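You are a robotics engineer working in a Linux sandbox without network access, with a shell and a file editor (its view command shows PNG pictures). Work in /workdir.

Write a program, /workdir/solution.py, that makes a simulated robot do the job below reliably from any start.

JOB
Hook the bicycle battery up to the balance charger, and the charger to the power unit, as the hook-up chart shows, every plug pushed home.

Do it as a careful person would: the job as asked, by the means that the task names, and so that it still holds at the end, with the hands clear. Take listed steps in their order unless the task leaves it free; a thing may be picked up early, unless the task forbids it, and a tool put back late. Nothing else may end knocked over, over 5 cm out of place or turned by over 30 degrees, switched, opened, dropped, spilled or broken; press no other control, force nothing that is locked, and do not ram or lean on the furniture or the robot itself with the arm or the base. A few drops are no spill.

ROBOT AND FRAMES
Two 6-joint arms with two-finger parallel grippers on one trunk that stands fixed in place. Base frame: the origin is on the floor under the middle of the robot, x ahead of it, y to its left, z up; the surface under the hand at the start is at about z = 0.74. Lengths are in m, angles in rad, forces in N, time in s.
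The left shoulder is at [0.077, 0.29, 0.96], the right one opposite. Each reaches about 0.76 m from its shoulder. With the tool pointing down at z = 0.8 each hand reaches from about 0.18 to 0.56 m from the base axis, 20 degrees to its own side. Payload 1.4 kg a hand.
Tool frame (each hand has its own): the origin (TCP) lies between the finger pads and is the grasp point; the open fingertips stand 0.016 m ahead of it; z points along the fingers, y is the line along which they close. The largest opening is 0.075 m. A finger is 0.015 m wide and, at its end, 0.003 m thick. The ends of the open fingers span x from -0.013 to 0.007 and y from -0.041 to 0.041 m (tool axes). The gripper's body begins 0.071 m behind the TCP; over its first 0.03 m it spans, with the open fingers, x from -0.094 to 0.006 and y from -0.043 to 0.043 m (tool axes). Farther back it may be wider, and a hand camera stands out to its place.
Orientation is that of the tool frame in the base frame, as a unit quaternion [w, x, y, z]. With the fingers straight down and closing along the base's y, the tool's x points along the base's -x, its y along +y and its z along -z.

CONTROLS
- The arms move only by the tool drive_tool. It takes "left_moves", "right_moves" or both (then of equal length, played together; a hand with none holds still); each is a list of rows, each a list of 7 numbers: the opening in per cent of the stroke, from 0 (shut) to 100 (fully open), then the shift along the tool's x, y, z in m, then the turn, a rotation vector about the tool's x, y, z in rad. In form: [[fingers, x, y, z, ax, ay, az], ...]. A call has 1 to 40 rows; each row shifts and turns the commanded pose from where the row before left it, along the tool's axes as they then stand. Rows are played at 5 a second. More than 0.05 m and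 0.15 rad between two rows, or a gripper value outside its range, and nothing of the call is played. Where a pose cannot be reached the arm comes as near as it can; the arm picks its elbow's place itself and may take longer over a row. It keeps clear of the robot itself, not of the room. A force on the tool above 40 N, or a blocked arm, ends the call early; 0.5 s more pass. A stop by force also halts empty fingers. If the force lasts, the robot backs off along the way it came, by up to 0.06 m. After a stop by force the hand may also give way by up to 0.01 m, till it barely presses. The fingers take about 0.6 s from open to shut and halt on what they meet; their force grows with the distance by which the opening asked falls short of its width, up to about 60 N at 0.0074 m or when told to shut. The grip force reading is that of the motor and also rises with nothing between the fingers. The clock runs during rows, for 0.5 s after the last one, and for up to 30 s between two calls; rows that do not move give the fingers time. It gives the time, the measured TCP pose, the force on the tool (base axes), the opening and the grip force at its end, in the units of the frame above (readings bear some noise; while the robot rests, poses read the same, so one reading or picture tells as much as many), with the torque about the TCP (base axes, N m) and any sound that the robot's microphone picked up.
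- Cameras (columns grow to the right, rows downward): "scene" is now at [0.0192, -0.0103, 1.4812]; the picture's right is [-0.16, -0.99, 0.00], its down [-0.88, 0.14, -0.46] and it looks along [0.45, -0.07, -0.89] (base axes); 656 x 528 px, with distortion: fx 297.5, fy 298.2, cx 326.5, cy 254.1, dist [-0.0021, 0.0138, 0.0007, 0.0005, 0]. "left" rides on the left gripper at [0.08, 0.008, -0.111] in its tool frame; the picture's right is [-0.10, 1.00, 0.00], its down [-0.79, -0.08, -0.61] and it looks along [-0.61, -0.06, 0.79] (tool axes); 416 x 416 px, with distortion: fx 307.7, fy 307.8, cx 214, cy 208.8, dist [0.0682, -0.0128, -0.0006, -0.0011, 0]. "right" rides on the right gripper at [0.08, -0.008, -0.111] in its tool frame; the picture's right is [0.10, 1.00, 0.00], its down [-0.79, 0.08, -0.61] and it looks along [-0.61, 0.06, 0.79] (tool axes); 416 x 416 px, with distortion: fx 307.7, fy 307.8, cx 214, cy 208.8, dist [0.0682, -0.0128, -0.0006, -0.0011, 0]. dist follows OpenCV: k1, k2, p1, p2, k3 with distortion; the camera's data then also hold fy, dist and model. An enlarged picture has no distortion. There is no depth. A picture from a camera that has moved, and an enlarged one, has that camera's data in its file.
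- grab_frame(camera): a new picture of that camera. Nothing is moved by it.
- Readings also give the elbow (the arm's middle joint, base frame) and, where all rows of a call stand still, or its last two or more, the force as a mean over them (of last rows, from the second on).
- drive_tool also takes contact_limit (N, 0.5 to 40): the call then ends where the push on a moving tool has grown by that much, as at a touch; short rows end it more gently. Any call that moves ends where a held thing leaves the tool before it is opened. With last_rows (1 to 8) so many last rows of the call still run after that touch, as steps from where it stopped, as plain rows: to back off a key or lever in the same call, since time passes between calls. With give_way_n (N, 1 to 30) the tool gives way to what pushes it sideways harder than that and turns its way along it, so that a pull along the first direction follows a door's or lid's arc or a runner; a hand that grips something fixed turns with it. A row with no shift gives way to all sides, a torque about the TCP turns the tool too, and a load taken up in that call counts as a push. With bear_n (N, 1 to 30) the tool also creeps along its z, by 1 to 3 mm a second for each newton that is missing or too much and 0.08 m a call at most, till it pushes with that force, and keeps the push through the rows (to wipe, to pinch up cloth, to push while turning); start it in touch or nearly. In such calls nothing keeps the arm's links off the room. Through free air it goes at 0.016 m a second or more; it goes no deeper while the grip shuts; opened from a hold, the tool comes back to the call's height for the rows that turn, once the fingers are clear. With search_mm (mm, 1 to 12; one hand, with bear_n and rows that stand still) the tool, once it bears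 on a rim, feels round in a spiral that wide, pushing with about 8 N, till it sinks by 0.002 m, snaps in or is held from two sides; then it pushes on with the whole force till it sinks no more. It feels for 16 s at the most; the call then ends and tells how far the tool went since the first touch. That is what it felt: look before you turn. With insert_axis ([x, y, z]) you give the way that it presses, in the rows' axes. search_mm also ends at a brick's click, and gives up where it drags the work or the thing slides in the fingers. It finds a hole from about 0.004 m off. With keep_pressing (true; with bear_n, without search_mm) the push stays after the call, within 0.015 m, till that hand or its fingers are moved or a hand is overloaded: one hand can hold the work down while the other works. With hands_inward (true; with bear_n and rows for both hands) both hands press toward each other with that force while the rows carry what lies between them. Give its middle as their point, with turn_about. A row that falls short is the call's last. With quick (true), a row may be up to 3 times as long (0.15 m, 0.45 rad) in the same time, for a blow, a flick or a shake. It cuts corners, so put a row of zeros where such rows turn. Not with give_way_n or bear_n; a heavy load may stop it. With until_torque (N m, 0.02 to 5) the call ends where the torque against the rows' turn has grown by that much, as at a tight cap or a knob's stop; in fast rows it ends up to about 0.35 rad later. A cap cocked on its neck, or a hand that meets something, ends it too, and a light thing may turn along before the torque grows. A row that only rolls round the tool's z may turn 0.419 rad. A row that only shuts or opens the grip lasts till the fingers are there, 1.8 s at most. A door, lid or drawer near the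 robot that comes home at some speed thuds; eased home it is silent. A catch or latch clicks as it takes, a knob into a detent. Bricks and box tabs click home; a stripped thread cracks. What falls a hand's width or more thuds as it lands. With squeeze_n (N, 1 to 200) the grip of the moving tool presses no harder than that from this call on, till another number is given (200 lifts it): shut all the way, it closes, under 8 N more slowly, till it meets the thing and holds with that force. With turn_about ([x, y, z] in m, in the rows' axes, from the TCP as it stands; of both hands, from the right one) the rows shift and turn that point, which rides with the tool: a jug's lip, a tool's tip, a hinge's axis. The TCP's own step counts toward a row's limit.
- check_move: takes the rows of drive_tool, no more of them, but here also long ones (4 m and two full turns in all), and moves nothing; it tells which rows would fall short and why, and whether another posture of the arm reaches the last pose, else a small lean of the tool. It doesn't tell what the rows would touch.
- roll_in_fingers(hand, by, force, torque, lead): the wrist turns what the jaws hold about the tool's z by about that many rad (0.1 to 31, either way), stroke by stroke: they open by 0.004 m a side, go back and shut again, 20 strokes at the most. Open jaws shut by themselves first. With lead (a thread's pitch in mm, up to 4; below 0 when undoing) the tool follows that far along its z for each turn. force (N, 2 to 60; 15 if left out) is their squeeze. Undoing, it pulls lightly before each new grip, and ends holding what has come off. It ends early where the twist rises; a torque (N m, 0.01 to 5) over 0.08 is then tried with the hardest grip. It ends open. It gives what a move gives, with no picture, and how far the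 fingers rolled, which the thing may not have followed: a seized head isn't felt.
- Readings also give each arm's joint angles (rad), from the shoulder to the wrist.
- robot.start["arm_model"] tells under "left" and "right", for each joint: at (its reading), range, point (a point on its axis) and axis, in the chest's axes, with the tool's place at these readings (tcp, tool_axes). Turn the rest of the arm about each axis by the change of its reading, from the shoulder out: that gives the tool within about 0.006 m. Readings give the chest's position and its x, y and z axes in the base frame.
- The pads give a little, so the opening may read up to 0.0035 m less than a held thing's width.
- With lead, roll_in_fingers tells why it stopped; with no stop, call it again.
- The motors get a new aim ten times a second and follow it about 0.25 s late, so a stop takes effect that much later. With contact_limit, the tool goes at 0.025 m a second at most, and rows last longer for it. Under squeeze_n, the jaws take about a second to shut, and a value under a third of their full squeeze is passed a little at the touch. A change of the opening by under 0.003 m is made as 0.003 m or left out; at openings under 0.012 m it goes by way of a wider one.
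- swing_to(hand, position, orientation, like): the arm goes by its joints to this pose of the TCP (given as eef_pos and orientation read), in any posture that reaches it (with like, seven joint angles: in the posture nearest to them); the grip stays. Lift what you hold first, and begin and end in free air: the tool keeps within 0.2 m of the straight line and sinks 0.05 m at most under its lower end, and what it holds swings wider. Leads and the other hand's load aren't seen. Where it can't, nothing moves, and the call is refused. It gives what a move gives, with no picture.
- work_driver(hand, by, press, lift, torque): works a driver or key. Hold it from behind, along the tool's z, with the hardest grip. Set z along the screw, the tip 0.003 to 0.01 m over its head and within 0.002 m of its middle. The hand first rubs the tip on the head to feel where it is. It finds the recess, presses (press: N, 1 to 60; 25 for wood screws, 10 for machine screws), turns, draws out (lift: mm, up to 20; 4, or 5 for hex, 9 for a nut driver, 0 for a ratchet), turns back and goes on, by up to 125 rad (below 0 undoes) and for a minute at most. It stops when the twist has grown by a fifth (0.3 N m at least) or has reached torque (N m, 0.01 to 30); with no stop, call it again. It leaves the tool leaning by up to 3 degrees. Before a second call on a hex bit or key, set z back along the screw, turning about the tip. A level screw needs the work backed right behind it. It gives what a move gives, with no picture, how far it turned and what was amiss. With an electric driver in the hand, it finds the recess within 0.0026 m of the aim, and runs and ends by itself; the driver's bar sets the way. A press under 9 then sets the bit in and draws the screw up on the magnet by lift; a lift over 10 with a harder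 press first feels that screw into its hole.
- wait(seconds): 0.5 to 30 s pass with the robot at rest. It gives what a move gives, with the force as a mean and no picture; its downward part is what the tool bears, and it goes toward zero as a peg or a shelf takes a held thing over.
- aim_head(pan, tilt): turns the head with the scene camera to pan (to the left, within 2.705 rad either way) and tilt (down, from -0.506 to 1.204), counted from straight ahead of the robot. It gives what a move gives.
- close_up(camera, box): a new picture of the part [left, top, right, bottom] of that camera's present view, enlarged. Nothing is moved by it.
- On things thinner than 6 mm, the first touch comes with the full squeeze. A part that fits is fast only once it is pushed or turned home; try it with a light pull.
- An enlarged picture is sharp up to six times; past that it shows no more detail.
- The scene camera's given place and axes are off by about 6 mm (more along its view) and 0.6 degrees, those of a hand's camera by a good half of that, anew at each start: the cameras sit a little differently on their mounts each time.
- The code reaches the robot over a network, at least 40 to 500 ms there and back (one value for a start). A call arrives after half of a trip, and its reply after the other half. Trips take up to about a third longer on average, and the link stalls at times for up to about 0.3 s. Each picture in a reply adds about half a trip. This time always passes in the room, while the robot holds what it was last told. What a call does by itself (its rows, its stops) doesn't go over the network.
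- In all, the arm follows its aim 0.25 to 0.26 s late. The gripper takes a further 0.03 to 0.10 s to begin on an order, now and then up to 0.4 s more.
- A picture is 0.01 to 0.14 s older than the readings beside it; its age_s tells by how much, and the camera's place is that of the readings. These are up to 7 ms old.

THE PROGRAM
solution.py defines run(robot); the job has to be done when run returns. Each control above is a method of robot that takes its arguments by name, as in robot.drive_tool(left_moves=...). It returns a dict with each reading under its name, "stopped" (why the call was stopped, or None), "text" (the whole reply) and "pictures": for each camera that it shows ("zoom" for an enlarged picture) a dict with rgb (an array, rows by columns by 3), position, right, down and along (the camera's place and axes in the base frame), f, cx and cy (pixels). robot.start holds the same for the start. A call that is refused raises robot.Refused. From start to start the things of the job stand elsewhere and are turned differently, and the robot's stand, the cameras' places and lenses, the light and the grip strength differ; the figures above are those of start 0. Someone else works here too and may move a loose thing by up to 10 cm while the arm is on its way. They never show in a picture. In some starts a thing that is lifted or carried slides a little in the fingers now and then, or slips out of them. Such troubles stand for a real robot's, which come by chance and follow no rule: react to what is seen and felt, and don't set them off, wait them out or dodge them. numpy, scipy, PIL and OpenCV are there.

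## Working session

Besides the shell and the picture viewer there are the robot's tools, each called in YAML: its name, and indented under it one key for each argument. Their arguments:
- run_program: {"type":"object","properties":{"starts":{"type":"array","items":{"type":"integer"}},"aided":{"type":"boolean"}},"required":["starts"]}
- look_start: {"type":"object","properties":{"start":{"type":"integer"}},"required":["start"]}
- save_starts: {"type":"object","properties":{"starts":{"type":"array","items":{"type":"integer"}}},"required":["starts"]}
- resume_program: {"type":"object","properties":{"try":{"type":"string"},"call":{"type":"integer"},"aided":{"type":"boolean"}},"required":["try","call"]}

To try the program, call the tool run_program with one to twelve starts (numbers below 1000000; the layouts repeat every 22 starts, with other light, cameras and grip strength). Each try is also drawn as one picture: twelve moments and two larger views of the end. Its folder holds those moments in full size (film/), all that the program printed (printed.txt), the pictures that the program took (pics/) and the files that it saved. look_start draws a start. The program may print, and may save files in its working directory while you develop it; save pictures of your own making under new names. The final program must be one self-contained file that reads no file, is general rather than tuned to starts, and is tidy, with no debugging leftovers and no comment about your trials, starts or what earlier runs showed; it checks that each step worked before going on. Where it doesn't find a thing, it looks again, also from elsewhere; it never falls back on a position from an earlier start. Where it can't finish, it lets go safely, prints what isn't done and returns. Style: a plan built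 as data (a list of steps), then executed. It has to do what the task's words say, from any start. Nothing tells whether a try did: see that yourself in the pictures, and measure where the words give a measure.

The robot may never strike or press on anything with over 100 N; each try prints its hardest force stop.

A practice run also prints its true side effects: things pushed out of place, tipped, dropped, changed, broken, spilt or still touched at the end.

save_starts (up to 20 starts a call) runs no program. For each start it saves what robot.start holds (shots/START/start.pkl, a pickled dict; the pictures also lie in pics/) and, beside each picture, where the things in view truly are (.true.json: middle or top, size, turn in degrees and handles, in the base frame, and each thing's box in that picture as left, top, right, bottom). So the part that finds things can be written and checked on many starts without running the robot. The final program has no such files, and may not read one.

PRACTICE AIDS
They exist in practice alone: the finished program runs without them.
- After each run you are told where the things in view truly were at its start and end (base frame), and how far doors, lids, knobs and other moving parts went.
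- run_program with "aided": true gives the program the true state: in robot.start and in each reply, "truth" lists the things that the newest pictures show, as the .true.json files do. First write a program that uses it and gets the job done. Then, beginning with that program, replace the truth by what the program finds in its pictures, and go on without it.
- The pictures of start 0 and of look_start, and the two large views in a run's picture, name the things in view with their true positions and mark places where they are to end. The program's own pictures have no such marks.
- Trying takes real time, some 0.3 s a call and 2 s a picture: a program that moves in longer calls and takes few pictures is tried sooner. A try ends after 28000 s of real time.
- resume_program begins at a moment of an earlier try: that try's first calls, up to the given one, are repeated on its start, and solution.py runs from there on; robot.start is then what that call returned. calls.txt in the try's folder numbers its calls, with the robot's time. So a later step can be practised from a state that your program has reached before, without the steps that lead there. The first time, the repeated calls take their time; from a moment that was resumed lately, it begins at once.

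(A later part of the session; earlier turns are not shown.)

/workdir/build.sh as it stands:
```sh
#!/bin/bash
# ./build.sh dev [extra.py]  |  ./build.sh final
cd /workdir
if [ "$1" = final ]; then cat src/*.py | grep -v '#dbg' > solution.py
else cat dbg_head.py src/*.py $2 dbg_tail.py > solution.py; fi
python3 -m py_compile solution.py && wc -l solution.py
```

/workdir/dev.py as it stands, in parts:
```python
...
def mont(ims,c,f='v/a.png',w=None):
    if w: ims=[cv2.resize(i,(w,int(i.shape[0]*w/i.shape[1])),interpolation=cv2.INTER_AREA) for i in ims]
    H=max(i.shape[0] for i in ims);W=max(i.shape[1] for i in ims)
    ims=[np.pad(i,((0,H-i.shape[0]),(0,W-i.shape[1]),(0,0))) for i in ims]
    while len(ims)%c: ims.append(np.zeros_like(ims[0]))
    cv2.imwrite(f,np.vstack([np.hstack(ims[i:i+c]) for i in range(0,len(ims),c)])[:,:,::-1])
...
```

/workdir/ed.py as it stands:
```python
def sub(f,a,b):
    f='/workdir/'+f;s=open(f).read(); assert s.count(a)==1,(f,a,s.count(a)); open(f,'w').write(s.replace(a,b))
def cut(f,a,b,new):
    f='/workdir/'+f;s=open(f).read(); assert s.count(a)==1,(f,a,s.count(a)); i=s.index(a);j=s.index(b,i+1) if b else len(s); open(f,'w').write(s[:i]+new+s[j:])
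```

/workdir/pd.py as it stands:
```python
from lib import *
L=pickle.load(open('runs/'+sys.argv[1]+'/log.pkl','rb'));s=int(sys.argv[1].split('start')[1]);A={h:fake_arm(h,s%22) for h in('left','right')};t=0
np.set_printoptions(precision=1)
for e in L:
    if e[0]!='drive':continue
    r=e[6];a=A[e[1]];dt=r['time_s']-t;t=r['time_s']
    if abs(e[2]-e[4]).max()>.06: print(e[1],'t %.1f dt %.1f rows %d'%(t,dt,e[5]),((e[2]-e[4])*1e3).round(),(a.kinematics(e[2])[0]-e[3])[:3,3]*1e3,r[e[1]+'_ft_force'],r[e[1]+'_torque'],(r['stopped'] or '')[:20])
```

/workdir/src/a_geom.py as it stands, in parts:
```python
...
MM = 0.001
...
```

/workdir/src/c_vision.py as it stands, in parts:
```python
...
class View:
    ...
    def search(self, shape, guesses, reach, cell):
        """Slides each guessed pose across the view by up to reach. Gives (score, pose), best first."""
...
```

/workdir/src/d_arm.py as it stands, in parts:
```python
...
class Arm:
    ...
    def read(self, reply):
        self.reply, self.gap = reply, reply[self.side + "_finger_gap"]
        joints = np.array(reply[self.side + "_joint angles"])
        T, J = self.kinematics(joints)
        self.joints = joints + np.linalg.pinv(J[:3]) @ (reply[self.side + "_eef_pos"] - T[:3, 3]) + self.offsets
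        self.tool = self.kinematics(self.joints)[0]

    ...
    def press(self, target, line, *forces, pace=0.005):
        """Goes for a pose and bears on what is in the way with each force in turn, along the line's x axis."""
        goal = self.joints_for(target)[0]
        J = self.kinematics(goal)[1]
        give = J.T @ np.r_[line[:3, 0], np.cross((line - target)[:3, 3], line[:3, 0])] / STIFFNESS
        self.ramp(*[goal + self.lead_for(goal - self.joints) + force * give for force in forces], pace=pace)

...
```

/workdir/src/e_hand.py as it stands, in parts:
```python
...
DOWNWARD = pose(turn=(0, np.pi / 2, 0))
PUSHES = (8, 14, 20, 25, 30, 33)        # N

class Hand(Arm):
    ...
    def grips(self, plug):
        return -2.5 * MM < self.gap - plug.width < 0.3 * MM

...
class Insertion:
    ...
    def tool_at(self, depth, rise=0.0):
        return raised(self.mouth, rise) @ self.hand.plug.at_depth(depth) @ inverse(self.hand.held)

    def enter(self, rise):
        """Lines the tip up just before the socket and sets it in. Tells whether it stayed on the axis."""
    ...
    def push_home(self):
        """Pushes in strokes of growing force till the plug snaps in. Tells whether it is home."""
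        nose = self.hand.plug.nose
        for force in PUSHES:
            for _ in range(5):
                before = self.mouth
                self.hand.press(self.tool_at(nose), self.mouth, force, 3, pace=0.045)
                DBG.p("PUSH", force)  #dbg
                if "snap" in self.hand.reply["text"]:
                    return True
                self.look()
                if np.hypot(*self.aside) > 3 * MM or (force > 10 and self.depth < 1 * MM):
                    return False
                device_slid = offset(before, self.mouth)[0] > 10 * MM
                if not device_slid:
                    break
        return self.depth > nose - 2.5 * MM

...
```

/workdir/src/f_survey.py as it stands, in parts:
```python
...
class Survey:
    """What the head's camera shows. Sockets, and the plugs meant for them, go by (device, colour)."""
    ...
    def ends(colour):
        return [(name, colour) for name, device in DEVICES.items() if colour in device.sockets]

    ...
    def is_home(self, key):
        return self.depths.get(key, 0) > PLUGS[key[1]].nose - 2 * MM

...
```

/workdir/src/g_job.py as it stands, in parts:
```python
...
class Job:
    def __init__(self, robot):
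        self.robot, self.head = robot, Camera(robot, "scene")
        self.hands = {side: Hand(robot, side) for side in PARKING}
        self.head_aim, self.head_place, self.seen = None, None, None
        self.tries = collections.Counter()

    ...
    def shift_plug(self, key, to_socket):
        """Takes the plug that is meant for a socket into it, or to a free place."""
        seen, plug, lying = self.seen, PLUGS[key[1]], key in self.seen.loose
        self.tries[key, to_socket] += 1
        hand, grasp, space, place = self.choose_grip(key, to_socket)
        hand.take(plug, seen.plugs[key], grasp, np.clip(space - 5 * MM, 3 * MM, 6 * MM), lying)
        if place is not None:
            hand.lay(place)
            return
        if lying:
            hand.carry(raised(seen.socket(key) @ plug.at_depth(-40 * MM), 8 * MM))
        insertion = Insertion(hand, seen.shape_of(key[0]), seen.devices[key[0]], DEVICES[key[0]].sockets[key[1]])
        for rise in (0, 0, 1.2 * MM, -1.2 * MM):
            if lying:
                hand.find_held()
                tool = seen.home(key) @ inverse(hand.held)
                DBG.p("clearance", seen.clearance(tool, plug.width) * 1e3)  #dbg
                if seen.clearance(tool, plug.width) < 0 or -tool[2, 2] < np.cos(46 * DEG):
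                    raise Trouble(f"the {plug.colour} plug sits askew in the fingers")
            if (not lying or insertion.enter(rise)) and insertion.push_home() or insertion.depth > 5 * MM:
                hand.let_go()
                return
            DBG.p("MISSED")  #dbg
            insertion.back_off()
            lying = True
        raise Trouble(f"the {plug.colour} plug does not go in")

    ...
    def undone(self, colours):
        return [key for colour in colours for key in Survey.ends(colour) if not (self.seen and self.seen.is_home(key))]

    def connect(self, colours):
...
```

```bash
cd /workdir && python3 pd.py 015_start0 | tail -8; python3 - <<'E'
from lib import *
for run,a,b in(('015_start0',409,427),):
  L=pickle.load(open(f'runs/{run}/log.pkl','rb'))
  for e in L:
    if e[0]=='drive' and a<e[6]['time_s']<b: print(e[1],e[6]['time_s'],e[5],e[4],e[3][:3,3]*1e3,e[6][e[1]+'_ft_force'],e[6]['stopped'])
E
grep -h -E 'PUSH|TEXT' runs/014_start*/notes.txt | cut -c1-110 | head -60; grep -n -A8 'def press' runs/014_start*/solution.py | head -24
```

```text
left t 497.8 dt 0.9 rows 2 [-11. -31.   0. -25. -71.  41.   7.] [33.2  2.  27.1] [-5.0, -0.4, -3.5] [-0.09, -0.03, -0.04] 
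left t 498.8 dt 1.0 rows 2 [-11. -33.   0. -16. -72.  41.   7.] [29.9  2.9 25. ] [-3.1, -1.0, -1.7] [-0.06, 0.07, -0.08] 
left t 500.0 dt 1.2 rows 2 [-11. -25.   0. -14. -73.  39.   2.] [28.   3.4 21.1] [-3.4, -1.4, -1.2] [-0.07, 0.01, 0.01] 
left t 501.0 dt 1.0 rows 2 [-11. -26.   0. -12. -72.  38.   4.] [27.4  3.4 21. ] [-3.9, -2.0, -0.8] [-0.06, 0.02, -0.02] 
left t 502.0 dt 1.0 rows 2 [-10. -21.   0. -11. -72.  41.   3.] [25.8  3.6 18.4] [-4.9, -1.9, -0.6] [-0.02, -0.06, -0.04] 
left t 503.4 dt 1.4 rows 3 [-15.   4.   0. -28. -98.  39.   4.] [34.4  3.3 14.7] [-11.8, -0.5, 2.0] [-0.03, -0.03, -0.02] 
left t 504.6 dt 1.2 rows 3 [ -18.    2.    0.  -45. -159.   63.   11.] [54.8  3.1 27.5] [-11.4, -0.7, 0.4] [-0.09, 0.08, -0.04] 
left t 506.1 dt 1.5 rows 3 [  3. -29.   0.  -3. -69.  37.  12.] [22.1 -2.3 19.7] [1.4, -2.0, -2.6] [-0.02, 0.14, -0.04] 
right 409.6 3 [ 0.11  0.5   0.    2.17 -0.12  1.63  0.09] [ 467.15 -260.01  776.13] [-8.7, 0.0, 4.9] None
right 411.8 7 [ 0.11  0.51  0.    2.15 -0.1   1.63  0.09] [ 469.73 -261.08  776.03] [-11.6, 0.3, 7.1] None
right 415.1 13 [ 0.11  0.52  0.    2.15 -0.12  1.63  0.09] [ 473.51 -261.23  775.79] [-10.0, 0.5, 6.9] None
right 419.8 19 [ 0.11  0.52  0.    2.14 -0.1   1.64  0.1 ] [ 473.48 -260.94  776.1 ] [-9.0, 0.2, 3.6] None
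right 423.0 25 [ 0.11  0.52  0.    2.13 -0.07  1.63  0.1 ] [ 470.94 -259.73  776.33] [-1.8, 0.4, -3.9] stopped in row 13 (right hand): the arm was blocked; the commanded pose is now the measured one
right 426.0 12 [ 0.13  0.46  0.    2.4  -0.39  1.65  0.12] [ 433.75 -259.68  760.26] [-0.8, 1.0, 1.9] None
[30 31] PUSH [0] seen [-1.66  0.28  0.3  -0.35  0.51  0.53] [-6.1, -2.3, 2.6]
[33 32] PUSH [3] seen [-0.3   0.8   0.31 -0.31  0.46  0.52] [-9.1, -2.4, 4.8]
[36 34] PUSH [7] seen [ 0.14  0.47  0.33 -0.15 -0.1  -2.75] [-11.4, -3.5, 1.7]
[39 37] PUSH [12, 4] seen [1.95 0.24 0.33 0.64 0.08 4.22] [-8.0, -1.6, 1.6]
[41 40]    TEXT None ['heard: snap']
[42 40] PUSH [18, 4] seen [6.42 0.18 0.34 0.18 0.68 0.09] [-7.4, -2.5, 3.4]
[45 45] PUSH [24, 4] seen [ 6.43  0.2   0.33 -0.09  0.56  0.23] [-5.6, 0.1, 5.1]
[47 48]    TEXT stopped in row 13 (right hand): the arm was blocked; the commanded pose is now the measured on
[48 48] PUSH [30, 4] seen [6.06 0.04 0.32 0.7  2.38 0.21] [-2.4, -0.1, -3.7]
[89 90] PUSH [0] seen [ 1.21  0.08 -0.88 -0.04  0.52 -0.02] [-3.2, 1.9, 0.4]
[92 92] PUSH [3] seen [ 3.2   0.12 -1.19  0.23  0.4  -0.25] [-5.6, 1.7, 0.2]
[95 94] PUSH [7] seen [ 4.01  0.14 -1.11 -0.03  0.12  1.06] [-8.5, 0.5, -1.4]
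[98 96] PUSH [12, 4] seen [ 8.28  0.09 -1.07  0.54  0.86 -1.24] [-9.6, 2.8, 2.3]
[101 100] PUSH [18, 4] seen [ 9.51  0.14 -1.02  0.45  1.02 -0.6 ] [-5.8, 0.4, 2.2]
[104 105] PUSH [24, 4] seen [10.51  0.12 -0.97  0.35  1.03 -0.2 ] [-10.3, 3.3, 0.1]
[106 109]    TEXT stopped in row 12 (left hand): the arm was blocked; the commanded pose is now the measured o
[107 109] PUSH [30, 4] seen [14.53  0.09 -0.2  -1.18  2.1  -0.28] [-1.7, -1.0, -4.1]
[151 154] PUSH [0] seen [-3.74 -0.79  0.45 -0.74  0.77  0.16] [-7.2, -1.8, 6.0]
[154 156] PUSH [3] seen [-1.34 -0.25  0.63 -0.33  0.68  0.48] [-10.9, -2.7, 7.8]
[157 157] PUSH [7] seen [-0.3   0.01  0.74 -0.09  0.22 -0.47] [-11.1, -1.6, 3.6]
[159 161]    TEXT None ['heard: snap']
[160 161] PUSH [12, 4] seen [4.48 0.2  0.76 0.04 0.17 0.1 ] [-9.9, -0.7, 4.9]
[163 165] PUSH [18, 4] seen [4.61 0.22 0.7  0.   0.3  0.11] [-9.6, -2.2, 4.3]
[165 168]    TEXT stopped in row 12 (right hand): the arm was blocked; the commanded pose is now the measured 
[166 168] PUSH [24, 4] seen [4.45 0.22 0.74 0.43 0.94 0.56] [-0.8, 1.3, -3.6]
[168 172]    TEXT stopped in row 14 (right hand): the arm was blocked; the commanded pose is now the measured 
[169 172] PUSH [30, 4] seen [3.86 0.07 0.81 0.48 2.36 2.43] [-2.4, 0.9, -3.4]
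[202 208] PUSH [0] seen [ 0.12  0.3  -0.77 -0.17 -0.69 -0.28] [-2.7, 1.6, 1.7]
[205 210] PUSH [3] seen [ 3.06  0.21 -0.22  0.11  0.03 -0.15] [-7.0, 2.2, 2.5]
[208 212] PUSH [7] seen [ 6.92  0.24  0.08 -0.43 -0.52  0.44] [-5.9, 1.4, -3.0]
[211 215] PUSH [12, 4] seen [10.36  0.2  -0.3   0.71  2.62 -0.14] [-7.3, -0.3, 1.2]
[213 219]    TEXT None ['heard: snap']
[214 219] PUSH [18, 4] seen [14.54  0.13 -0.17  0.01  0.41 -0.12] [-0.9, -2.9, 0.5]
458:    def press(self, target, line, *forces):
459-        """Goes for a pose and bears on what is in the way with each force in turn, along the line's x axis."""
460-        goal = self.joints_for(target)[0]
461-        J = self.kinematics(goal)[1]
462-        give = J.T @ np.r_[line[:3, 0], np.cross((line - target)[:3, 3], line[:3, 0])] / STIFFNESS
463-        self.ramp(*[goal + self.lead_for(goal - self.joints) + force * give for force in forces])
464-
465-    def grip(self, opening):
466-        self.opening = opening
```

```bash
cd /workdir && python3 - <<'E'
from ed import *
sub('src/e_hand.py','PUSHES = (8, 14, 20, 25, 30, 33)        # N','PUSHES = ((8, 0.045), (14, 0.045), (20, 0.045), (25, 0.07), (30, 0.1), (34, 0.1))      # N, rad a row')
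sub('src/e_hand.py','for force in PUSHES:','for force, pace in PUSHES:')
sub('src/e_hand.py','''                self.hand.press(self.tool_at(nose), self.mouth, force, 3, pace=0.045)
''','''                try:
                    self.hand.press(self.tool_at(nose), self.mouth, force, 3, pace=pace)
                except Trouble:     # while the plug is held, a stop only ends the stroke
                    if not self.hand.grips(self.hand.plug):
                        raise
''')
sub('src/g_job.py','self.tries = collections.Counter()','self.tries, self.pushed_home = collections.Counter(), set()')
sub('src/g_job.py','''        self.tries[key, to_socket] += 1
''','''        self.tries[key, to_socket] += 1
        self.pushed_home.discard(key)
''')
sub('src/g_job.py','''            if (not lying or insertion.enter(rise)) and insertion.push_home() or insertion.depth > 5 * MM:
''','''            if (not lying or insertion.enter(rise)) and insertion.push_home():
                self.pushed_home.add(key)
            if key in self.pushed_home or insertion.depth > 5 * MM:
''')
sub('src/g_job.py','''        return [key for colour in colours for key in Survey.ends(colour) if not (self.seen and self.seen.is_home(key))]
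''','''        """The ends of these leads that have not been both pushed home and seen to be so."""
        return [key for colour in colours for key in Survey.ends(colour)
                if not (key in self.pushed_home and self.seen.is_home(key))]
''')
E
./build.sh dev; cat > rs.py <<'E'
"""python3 rs.py 016 [-v]  one-line summaries of runs"""
import sys,glob,re
for d in sorted([d for a in sys.argv[1:] if a[0]!='-' for d in glob.glob(f'runs/{a}*')],key=lambda d:int(d.split('start')[1])):
    L=open(d+'/notes.txt').read().split('\n')[:-1];o=[]
    for l in L:
        n=l[1:].split()[0]
        if 'CHOICE' in l:
            m=re.search(r"\(\('(.).*?', '(.).*?'\), '(.).*?', (\S+), (\w+)\)",l);o.append(f"\n   {n}:"*('-v' in sys.argv) or f" {n}:");o.append(m[1].upper()+m[2]+('' if m[5]=='True' else '~'))
        elif 'PUSH' in l: last=l.split()[-1]; o.append('+'+last if o[-1]=='!' and last!='20' else '')
        elif 'snap' in l: o.append('!')
        elif 'TROUBLE' in l: o.append(f'<{n} '+l.split(None,4)[4][:48]+'>')
        elif 'TEXT' in l: o.append(f'[{n} '+re.sub(r"stopped in row \d+ .*?: |None |['\[\]]",'',l.split('TEXT ')[1])[:28]+']')
        elif 'MISSED' in l: o.append('x')
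        elif 'SLID' in l: o.append('s')
    print(d[5:],L[-1].split(']')[0]+']',open(d+'/printed.txt').read().strip().split('\n')[-1][:150]);print('  '+''.join(o))
E
```

```text
1164 solution.py
```

run_program:
  starts: [0,1,2,3,4,5,6,7]

```text
start 0: the program ran to its end; ended at 573 s after 418 calls; force stops 0; side effects: none; picture: runs/016_start0/film.png
truly, at the start (base frame, m): red lead middle [0.287, 0.139, 0.744]; red plug middle [0.371, 0.229, 0.746], turned -66.0 degrees; red plug middle [0.402, 0.144, 0.746], turned -64.0 degrees; black lead middle [0.295, 0.053, 0.745]; black plug middle [0.406, 0.089, 0.746], turned -96.0 degrees; black plug middle [0.403, -0.002, 0.746], turned -97.0 degrees; yellow lead middle [0.347, -0.05, 0.743]; yellow plug middle [0.464, -0.04, 0.746], turned -109.0 degrees; yellow plug middle [0.434, -0.129, 0.746], turned -109.0 degrees; white lead middle [0.345, -0.331, 0.743]; white plug middle [0.447, -0.272, 0.746], turned -83.0 degrees; white plug middle [0.457, -0.365, 0.746], turned -83.0 degrees; green power unit middle [0.555, 0.225, 0.775], turned -90.0 degrees; blue balance charger middle [0.555, -0.03, 0.761], turned -90.0 degrees; grey bicycle battery middle [0.54, -0.241, 0.78], turned -91.0 degrees; teal cell middle [0.315, 0.423, 0.755], turned -90.0 degrees
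truly, at the end (base frame, m): red lead middle [0.393, 0.14, 0.751]; red plug middle [0.486, 0.251, 0.761], turned -87.0 degrees; red plug middle [0.499, 0.051, 0.761], turned -90.0 degrees; black lead middle [0.395, 0.107, 0.75]; black plug middle [0.489, 0.195, 0.761], turned -88.0 degrees; black plug middle [0.5, -0.003, 0.761], turned -90.0 degrees; yellow lead middle [0.393, -0.134, 0.75]; yellow plug middle [0.497, -0.057, 0.761], turned -90.0 degrees; yellow plug middle [0.496, -0.216, 0.761], turned -90.0 degrees; white lead middle [0.393, -0.191, 0.751]; white plug middle [0.496, -0.111, 0.761], turned -90.0 degrees; white plug middle [0.496, -0.272, 0.761], turned -90.0 degrees; teal cell middle [0.315, 0.459, 0.755], turned -90.0 degrees; teal cell middle [0.315, 0.423, 0.755], turned -90.0 degrees; teal cell middle [0.315, 0.495, 0.755], turned -90.0 degrees; teal cell middle [0.315, 0.531, 0.755], turned -90.0 degrees
shift_plug: the black plug has slipped
All eight plugs are home.

start 1: the program ran to its end; ended at 629 s after 458 calls; force stops 0; side effects: none; picture: runs/016_start1/film.png
truly, at the start (base frame, m): red lead middle [0.305, 0.249, 0.743]; red plug middle [0.419, 0.285, 0.746], turned -96.0 degrees; red plug middle [0.409, 0.191, 0.746], turned -96.0 degrees; black lead middle [0.297, 0.068, 0.743]; black plug middle [0.407, 0.117, 0.746], turned -89.0 degrees; black plug middle [0.408, 0.023, 0.746], turned -89.0 degrees; yellow lead middle [0.274, -0.084, 0.743]; yellow plug middle [0.382, -0.038, 0.746], turned -91.0 degrees; yellow plug middle [0.381, -0.132, 0.746], turned -91.0 degrees; white lead middle [0.347, -0.252, 0.743]; white plug middle [0.451, -0.199, 0.746], turned -87.0 degrees; white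 plug middle [0.456, -0.293, 0.746], turned -87.0 degrees; green power unit middle [0.555, 0.225, 0.775], turned -90.0 degrees; blue balance charger middle [0.544, -0.018, 0.761], turned -89.0 degrees; grey bicycle battery middle [0.554, -0.233, 0.78], turned -88.0 degrees; teal cell middle [0.315, 0.423, 0.755], turned -90.0 degrees
truly, at the end (base frame, m): red lead middle [0.397, 0.159, 0.751]; red plug middle [0.5, 0.253, 0.761], turned -90.0 degrees; red plug middle [0.5, 0.063, 0.761], turned -90.0 degrees; black lead middle [0.397, 0.101, 0.749]; black plug middle [0.499, 0.197, 0.76], turned -90.0 degrees; black plug middle [0.499, 0.009, 0.761], turned -90.0 degrees; yellow lead middle [0.393, -0.122, 0.75]; yellow plug middle [0.497, -0.045, 0.761], turned -90.0 degrees; yellow plug middle [0.497, -0.204, 0.761], turned -90.0 degrees; white lead middle [0.393, -0.18, 0.751]; white plug middle [0.496, -0.099, 0.761], turned -90.0 degrees; white plug middle [0.496, -0.26, 0.761], turned -91.0 degrees; teal cell middle [0.315, 0.423, 0.755], turned -90.0 degrees; teal cell middle [0.315, 0.459, 0.755], turned -90.0 degrees; teal cell middle [0.315, 0.495, 0.755], turned -90.0 degrees; cell rest middle [0.315, 0.495, 0.745], turned -90.0 degrees
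All eight plugs are home.

start 2: the program ran to its end; ended at 1675 s after 1183 calls; force stops 1, the hardest at 40 N; side effects: none; picture: runs/016_start2/film.png
truly, at the start (base frame, m): red lead middle [0.243, 0.167, 0.742]; red plug middle [0.34, 0.237, 0.746], turned -77.0 degrees; red plug middle [0.361, 0.146, 0.746], turned -77.0 degrees; black lead middle [0.318, 0.01, 0.744]; black plug middle [0.4, 0.098, 0.746], turned -66.0 degrees; black plug middle [0.437, 0.012, 0.746], turned -67.0 degrees; yellow lead middle [0.332, -0.08, 0.744]; yellow plug middle [0.45, -0.07, 0.746], turned -107.0 degrees; yellow plug middle [0.419, -0.159, 0.746], turned -110.0 degrees; white lead middle [0.303, -0.293, 0.743]; white plug middle [0.412, -0.249, 0.746], turned -92.0 degrees; white plug middle [0.409, -0.343, 0.746], turned -92.0 degrees; teal cell middle [0.315, 0.459, 0.755], turned -90.0 degrees; teal cell middle [0.315, 0.423, 0.755], turned -90.0 degrees; teal cell middle [0.315, 0.495, 0.755], turned -90.0 degrees; teal cell middle [0.315, 0.531, 0.755], turned -90.0 degrees
truly, at the end (base frame, m): red lead middle [0.397, 0.144, 0.75]; red plug middle [0.5, 0.239, 0.761], turned -90.0 degrees; red plug middle [0.499, 0.049, 0.761], turned -90.0 degrees; black lead middle [0.398, 0.062, 0.747]; black plug middle [0.5, 0.183, 0.761], turned -90.0 degrees; black plug middle [0.461, -0.012, 0.747], turned -75.0 degrees; yellow lead middle [0.401, -0.133, 0.749]; yellow plug middle [0.497, -0.059, 0.761], turned -90.0 degrees; yellow plug middle [0.497, -0.241, 0.761], turned -92.0 degrees; white lead middle [0.396, -0.205, 0.75]; white plug middle [0.496, -0.113, 0.761], turned -90.0 degrees; white plug middle [0.496,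 -0.297, 0.761], turned -90.0 degrees; teal cell middle [0.315, 0.423, 0.755], turned -90.0 degrees; teal cell middle [0.315, 0.459, 0.755], turned -90.0 degrees; teal cell middle [0.315, 0.495, 0.755], turned -90.0 degrees; teal cell middle [0.315, 0.531, 0.755], turned -90.0 degrees
shift_plug: the black plug has slipped
shift_plug: the right arm did not get there
connect: not every plug is home yet
shift_plug: the black plug has slipped
shift_plug: the yellow plug is not where it was seen
shift_plug: the black plug has slipped
shift_plug: the black plug is not where it was seen
shift_plug: the black plug sits askew in the fingers
shift_plug: the black plug is not where it was seen
shift_plug: the black plug has slipped
shift_plug: the black plug has slipped
shift_plug: the black plug has slipped
shift_plug: the black plug is not where it was seen
connect: not every plug is home yet
shift_plug: the black plug has slipped
shift_plug: the fingers have not closed on the black plug alone
shift_plug: the black plug has slipped
shift_plug: the black plug has slipped
shift_plug: the black plug has slipped
shift_plug: the black plug has slipped
shift_plug: the black plug has slipped
shift_plug: the fingers have not closed on the black plug alone
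shift_plug: the black plug has slipped
connect: not every plug is home yet
Not done: black lead to the charger

start 3: the program ran to its end; ended at 739 s after 433 calls; force stops 0; side effects: none; picture: runs/016_start3/film.png
truly, at the start (base frame, m): red lead middle [0.235, 0.172, 0.741]; red plug middle [0.321, 0.256, 0.746], turned -69.0 degrees; red plug middle [0.355, 0.168, 0.746], turned -69.0 degrees; black lead middle [0.308, 0.19, 0.744]; black plug middle [0.43, 0.193, 0.746], turned -113.0 degrees; black plug middle [0.393, 0.107, 0.746], turned -113.0 degrees; yellow lead middle [0.347, -0.051, 0.747]; yellow plug middle [0.424, 0.035, 0.746], turned -65.0 degrees; yellow plug middle [0.463, -0.051, 0.746], turned -65.0 degrees; white lead middle [0.253, -0.065, 0.742]; white plug middle [0.354, -0.006, 0.746], turned -83.0 degrees; white plug middle [0.365, -0.099, 0.746], turned -83.0 degrees; green power unit middle [0.544, 0.33, 0.775], turned -86.0 degrees; grey bicycle battery middle [0.547, -0.177, 0.78], turned -89.0 degrees; blue balance charger middle [0.551, 0.072, 0.761], turned -88.0 degrees; teal cell middle [0.315, 0.523, 0.755], turned -90.0 degrees
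truly, at the end (base frame, m): red lead middle [0.393, 0.255, 0.75]; red plug middle [0.487, 0.357, 0.761], turned -89.0 degrees; red plug middle [0.5, 0.154, 0.761], turned -90.0 degrees; black lead middle [0.393, 0.196, 0.751]; black plug middle [0.488, 0.301, 0.761], turned -89.0 degrees; black plug middle [0.5, 0.1, 0.761], turned -90.0 degrees; yellow lead middle [0.398, -0.051, 0.753]; yellow plug middle [0.497, 0.046, 0.761], turned -90.0 degrees; yellow plug middle [0.497, -0.148, 0.761], turned -90.0 degrees; white lead middle [0.398, -0.103, 0.75]; white plug middle [0.496, -0.008, 0.761], turned -90.0 degrees; white plug middle [0.496, -0.204, 0.761], turned -90.0 degrees; teal cell middle [0.315, 0.523, 0.755], turned -90.0 degrees; teal cell middle [0.315, 0.559, 0.755], turned -90.0 degrees; teal cell middle [0.315, 0.595, 0.755], turned -90.0 degrees; cell rest middle [0.315, 0.595, 0.745], turned -90.0 degrees
All eight plugs are home.

start 4: the program ran to its end; ended at 903 s after 670 calls; force stops 0; side effects: none; picture: runs/016_start4/film.png
truly, at the start (base frame, m): red lead middle [0.316, 0.302, 0.743]; red plug middle [0.434, 0.278, 0.746], turned -125.0 degrees; red plug middle [0.381, 0.201, 0.746], turned -124.0 degrees; black lead middle [0.346, 0.077, 0.746]; black plug middle [0.443, 0.145, 0.746], turned -80.0 degrees; black plug middle [0.46, 0.052, 0.746], turned -80.0 degrees; yellow lead middle [0.338, -0.069, 0.743]; yellow plug middle [0.395, 0.034, 0.746], turned -52.0 degrees; yellow plug middle [0.452, -0.04, 0.746], turned -52.0 degrees; white lead middle [0.279, -0.274, 0.743]; white plug middle [0.393, -0.248, 0.746], turned -101.0 degrees; white plug middle [0.376, -0.34, 0.746], turned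 -101.0 degrees; grey bicycle battery middle [0.542, -0.299, 0.78], turned -99.0 degrees; blue balance charger middle [0.555, -0.03, 0.761], turned -90.0 degrees; green power unit middle [0.548, 0.235, 0.775], turned -83.0 degrees; teal cell middle [0.315, 0.423, 0.755], turned -90.0 degrees
truly, at the end (base frame, m): red lead middle [0.402, 0.16, 0.75]; red plug middle [0.5, 0.268, 0.761], turned -90.0 degrees; red plug middle [0.499, 0.051, 0.761], turned -90.0 degrees; black lead middle [0.387, -0.046, 0.749]; black plug middle [0.499, -0.003, 0.761], turned -90.0 degrees; black plug middle [0.483, -0.049, 0.746], turned -70.0 degrees; yellow lead middle [0.402, -0.167, 0.751]; yellow plug middle [0.497, -0.057, 0.761], turned -90.0 degrees; yellow plug middle [0.497, -0.279, 0.761], turned -90.0 degrees; white lead middle [0.403, -0.225, 0.749]; white plug middle [0.496, -0.111, 0.761], turned -90.0 degrees; white plug middle [0.496, -0.335, 0.761], turned -90.0 degrees; teal cell middle [0.315, 0.423, 0.755], turned -90.0 degrees; teal cell middle [0.315, 0.459, 0.755], turned -90.0 degrees; teal cell middle [0.315, 0.495, 0.755], turned -90.0 degrees; cell rest middle [0.315, 0.495, 0.745], turned -90.0 degrees
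shift_plug: the black plug has slipped
shift_plug: the black plug has slipped
shift_plug: the black plug is not where it was seen
shift_plug: no hand can get at the black plug
shift_plug: no hand can get at the black plug
shift_plug: the black plug is not where it was seen
shift_plug: no hand can get at the black plug
connect: a plug is not to be seen
connect: a plug is not to be seen
connect: a plug is not to be seen
Not done: black lead to the power unit

start 5: the program ran to its end; ended at 603 s after 408 calls; force stops 0; side effects: none; picture: runs/016_start5/film.png
truly, at the start (base frame, m): red lead middle [0.307, 0.231, 0.744]; red plug middle [0.422, 0.264, 0.746], turned -97.0 degrees; red plug middle [0.411, 0.171, 0.746], turned -97.0 degrees; black lead middle [0.379, 0.165, 0.743]; black plug middle [0.496, 0.191, 0.746], turned -101.0 degrees; black plug middle [0.478, 0.098, 0.746], turned -101.0 degrees; yellow lead middle [0.376, -0.027, 0.743]; yellow plug middle [0.491, -0.001, 0.746], turned -101.0 degrees; yellow plug middle [0.473, -0.094, 0.746], turned -101.0 degrees; white lead middle [0.277, -0.204, 0.741]; white plug middle [0.386, -0.161, 0.746], turned -92.0 degrees; white plug middle [0.383, -0.255, 0.746], turned -92.0 degrees; grey bicycle battery middle [0.594, -0.222, 0.78], turned -84.0 degrees; green power unit middle [0.598, 0.246, 0.775], turned -89.0 degrees; blue balance charger middle [0.601, 0.029, 0.761], turned -92.0 degrees; teal cell middle [0.365, 0.473, 0.755], turned -90.0 degrees
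truly, at the end (base frame, m): red lead middle [0.443, 0.192, 0.751]; red plug middle [0.547, 0.275, 0.761], turned -90.0 degrees; red plug middle [0.55, 0.109, 0.761], turned -90.0 degrees; black lead middle [0.443, 0.139, 0.75]; black plug middle [0.548, 0.219, 0.761], turned -89.0 degrees; black plug middle [0.549, 0.055, 0.761], turned -90.0 degrees; yellow lead middle [0.446, -0.092, 0.751]; yellow plug middle [0.547, 0.001, 0.761], turned -90.0 degrees; yellow plug middle [0.546, -0.19, 0.761], turned -91.0 degrees; white lead middle [0.447, -0.15, 0.75]; white plug middle [0.546, -0.053, 0.761], turned -90.0 degrees; white plug middle [0.546, -0.246, 0.761], turned -91.0 degrees; teal cell middle [0.365, 0.473, 0.755], turned -90.0 degrees; teal cell middle [0.365, 0.509, 0.755], turned -90.0 degrees; teal cell middle [0.365, 0.545, 0.755], turned -90.0 degrees; cell rest middle [0.365, 0.545, 0.745], turned -90.0 degrees
All eight plugs are home.

start 6: the program ran to its end; ended at 689 s after 502 calls; force stops 0; side effects: none; picture: runs/016_start6/film.png
truly, at the start (base frame, m): red lead middle [0.377, 0.138, 0.743]; red plug middle [0.491, 0.178, 0.746], turned -94.0 degrees; red plug middle [0.484, 0.084, 0.746], turned -94.0 degrees; black lead middle [0.338, 0.008, 0.743]; black plug middle [0.407, 0.106, 0.746], turned -58.0 degrees; black plug middle [0.457, 0.026, 0.746], turned -58.0 degrees; yellow lead middle [0.392, -0.088, 0.744]; yellow plug middle [0.491, -0.023, 0.746], turned -79.0 degrees; yellow plug middle [0.505, -0.116, 0.746], turned -82.0 degrees; white lead middle [0.385, -0.121, 0.743]; white plug middle [0.491, -0.071, 0.746], turned -87.0 degrees; white plug middle [0.494, -0.165, 0.746], turned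 -88.0 degrees; green power unit middle [0.605, 0.276, 0.775], turned -89.0 degrees; teal cell middle [0.365, 0.473, 0.755], turned -90.0 degrees; grey bicycle battery middle [0.592, -0.225, 0.78], turned -97.0 degrees; blue balance charger middle [0.597, 0.019, 0.761], turned -88.0 degrees
truly, at the end (base frame, m): red lead middle [0.449, 0.202, 0.75]; red plug middle [0.55, 0.305, 0.761], turned -90.0 degrees; red plug middle [0.549, 0.101, 0.761], turned -90.0 degrees; black lead middle [0.449, 0.148, 0.751]; black plug middle [0.55, 0.249, 0.761], turned -90.0 degrees; black plug middle [0.549, 0.047, 0.761], turned -90.0 degrees; yellow lead middle [0.448, -0.107, 0.751]; yellow plug middle [0.547, -0.007, 0.761], turned -90.0 degrees; yellow plug middle [0.547, -0.205, 0.761], turned -90.0 degrees; white lead middle [0.448, -0.16, 0.749]; white plug middle [0.546, -0.061, 0.761], turned -90.0 degrees; white plug middle [0.546, -0.26, 0.761], turned -91.0 degrees; teal cell middle [0.365, 0.473, 0.755], turned -90.0 degrees; teal cell middle [0.365, 0.509, 0.755], turned -90.0 degrees; teal cell middle [0.365, 0.545, 0.755], turned -90.0 degrees; cell rest middle [0.365, 0.545, 0.745], turned -90.0 degrees
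shift_plug: the yellow plug does not go in
All eight plugs are home.

start 7: the program ran to its end; ended at 977 s after 678 calls; force stops 0; side effects: none; picture: runs/016_start7/film.png
truly, at the start (base frame, m): red lead middle [0.358, 0.206, 0.743]; red plug middle [0.443, 0.29, 0.746], turned -69.0 degrees; red plug middle [0.478, 0.203, 0.746], turned -69.0 degrees; black lead middle [0.392, 0.042, 0.743]; black plug middle [0.498, 0.099, 0.746], turned -85.0 degrees; black plug middle [0.506, 0.006, 0.746], turned -85.0 degrees; yellow lead middle [0.323, -0.01, 0.744]; yellow plug middle [0.437, 0.021, 0.746], turned -98.0 degrees; yellow plug middle [0.423, -0.072, 0.746], turned -98.0 degrees; white lead middle [0.387, -0.254, 0.743]; white plug middle [0.491, -0.199, 0.746], turned -86.0 degrees; white plug middle [0.498, -0.293, 0.746], turned -86.0 degrees; green power unit middle [0.597, 0.241, 0.775], turned -85.0 degrees; teal cell middle [0.365, 0.473, 0.755], turned -90.0 degrees; grey bicycle battery middle [0.598, -0.185, 0.78], turned -95.0 degrees; teal cell middle [0.365, 0.509, 0.755], turned -90.0 degrees
truly, at the end (base frame, m): red lead middle [0.443, 0.194, 0.75]; red plug middle [0.547, 0.276, 0.761], turned -89.0 degrees; red plug middle [0.549, 0.112, 0.761], turned -90.0 degrees; black lead middle [0.461, 0.101, 0.751]; black plug middle [0.549, 0.22, 0.761], turned -87.0 degrees; black plug middle [0.549, 0.058, 0.761], turned -90.0 degrees; yellow lead middle [0.449, -0.056, 0.753]; yellow plug middle [0.547, 0.004, 0.761], turned -90.0 degrees; yellow plug middle [0.547, -0.159, 0.761], turned -91.0 degrees; white lead middle [0.444, -0.134, 0.749]; white plug middle [0.546, -0.05, 0.761], turned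 -90.0 degrees; white plug middle [0.546, -0.215, 0.761], turned -91.0 degrees; teal cell middle [0.365, 0.473, 0.755], turned -90.0 degrees; teal cell middle [0.365, 0.509, 0.755], turned -90.0 degrees; teal cell middle [0.365, 0.545, 0.755], turned -90.0 degrees; cell rest middle [0.365, 0.545, 0.745], turned -90.0 degrees
shift_plug: the black plug does not go in
shift_plug: the black plug has slipped
All eight plugs are home.
```

```bash
cd /workdir; python3 rs.py 016
```

```text
016_start0 [418 572] All eight plugs are home.
   28:Cyxs! 84:By!+14 121:Cw! 159:Bw! 198:Cb<213 the black plug has slipped> 224:Cr! 263:Pb! 309:Pr[346 the arm was blocked; the com]!+30[350 "left hand out of reach, app] 357:Cbx!
016_start1 [458 629] All eight plugs are home.
   26:Bws!+14 60:Cy! 101:By~ 124:Cws! 160:By!+14 199:Pr! 241:Cbxx! 334:Cr~ 356:Pb~ 379:Cr! 417:Pb!
016_start2 [1183 1669] Not done: black lead to the charger
   30:Cy! 67:Bw! 104:Cw~ 125:By! 161:Cws!+14 213:Pr~ 235:Pr!+14 270:Cr~ 293:Pb~ 316:Cr! 353:Pb! 398:Cb~ 421:Cb~ 444:Cy[487 the force on the tool passed][489 the arm was blocked; the com] 499:Cb~<516 the black plug has slipped> 527:Cy[551 the arm was blocked; the com][553 the arm was blocked; the com]x<556 the right arm did not get there> 567:Cy[595 the arm was blocked (hand on]<604 not every plug is home yet> 609:Cb<621 the black plug has slipped> 632:Cy<647 the yellow plug is not where it was seen> 654:Cb<676 the black plug has slipped> 687:Cy 722:Cb<724 the black plug is not where it was seen> 731:Cbs<745 the black plug sits askew in the fingers> 756:Cb<758 the black plug is not where it was seen> 765:Cbs<780 the black plug has slipped> 791:Cb~<808 the black plug has slipped> 819:Cb~s<829 the black plug has slipped> 840:Cb~ 863:Cb<869 the black plug is not where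 it was seen><875 not every plug is home yet> 880:Cb<898 the black plug has slipped> 909:Cb~<919 the fingers have not closed on the black plug al> 928:Cb~<952 the black plug has slipped> 963:Cb~<975 the black plug has slipped> 986:Cb~<997 the black plug has slipped> 1008:Cb~<1020 the black plug has slipped> 1031:Cb~<1042 the black plug has slipped> 1053:Cb<1063 the fingers have not closed on the black plug al> 1072:Cb<1097 the black plug has slipped> 1108:Cb~ 1129:Cb~ 1150:Cb~<1179 not every plug is home yet>
016_start3 [433 737] All eight plugs are home.
   32:Cw~s 55:Cwsxx! 122:Bw~ 145:Cys! 183:Bys! 228:Bw! 266:Cr! 306:Cb! 346:Pb!+30 388:Pr[423 the arm was blocked; the com]!+30
016_start4 [670 848] Not done: black lead to the power unit
   26:Bwx! 92:Cw! 130:By! 167:Cb~ 188:Cy! 227:Pr! 286:Cb[327 the arm was blocked; the com]x<332 the black plug has slipped> 360:Cr! 418:Cb<433 the black plug has slipped> 461:Cb[493 the arm was blocked; the com]x! 541:Pb~<543 the black plug is not where it was seen><566 no hand can get at the black plug><587 no hand can get at the black plug> 609:Pb<611 the black plug is not where it was seen><634 no hand can get at the black plug><655 a plug is not to be seen><662 a plug is not to be seen><666 a plug is not to be seen>
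016_start5 [408 602] All eight plugs are home.
   26:Cyx! 83:Bw! 131:Cw~ 153:By! 189:Cw! 225:Pb! 267:Pr!+25 307:Cr~ 330:Cb! 366:Cr!
016_start6 [502 689] All eight plugs are home.
   26:Cyxxxx<122 the yellow plug does not go in> 133:Cw! 178:Bw!+14 216:By! 266:Cy! 304:Cb! 344:Pb~ 367:Crs! 405:Pr! 449:Pb!
016_start7 [678 977] All eight plugs are home.
   30:Cw~ 53:Cw~ 76:Cw~ 99:Bw!+25 152:Cb~ 175:Cy! 214:By~ 244:Cw! 282:By! 322:Cbsxxxx<410 the black plug does not go in> 421:Pr[454 the arm was blocked; the com][456 the arm was blocked; the com]!+34 467:Pb~ 490:Cb<505 the black plug has slipped> 516:Cb! 556:Cr~ 579:Pb! 620:Cr~ 643:Cr!
```

```bash
cd /workdir && cat > sv.py <<'E'
"""python3 sv.py run:regex:from:to[:step] ... [-cN] [-wN]"""
import re
from dev import *
ims=[];c=4;w=480
for a in sys.argv[1:]:
    if a[:2]=='-c': c=int(a[2:]);continue
    if a[:2]=='-w': w=int(a[2:]);continue
    r,x,lo,hi,*st=a.split(':');L=pickle.load(open(f'runs/{r.replace("_","_start")}/log.pkl','rb'))
    for e in [e for e in L if e[0]=='img' and re.search(x,e[2]) and int(lo)<=e[1]<=int(hi)][::int(st[0]) if st else 1]:
        im=cv2.imdecode(e[3],1)[:,:,::-1].copy()
        if 'survey' in e[2]: im=im[270:840,270:1420].copy();cv2.putText(im,f'{r} {e[1]}',(5,560),0,1.2,(255,255,0),2)
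        ims.append(im)
import os;os.system('rm -f v/a.png');print(len(ims));mont(ims[:36],c,w=w)
E
python3 sv.py 016_2:survey:390:690 016_4:survey:220:660 -c4 -w480
```

```text
42
```

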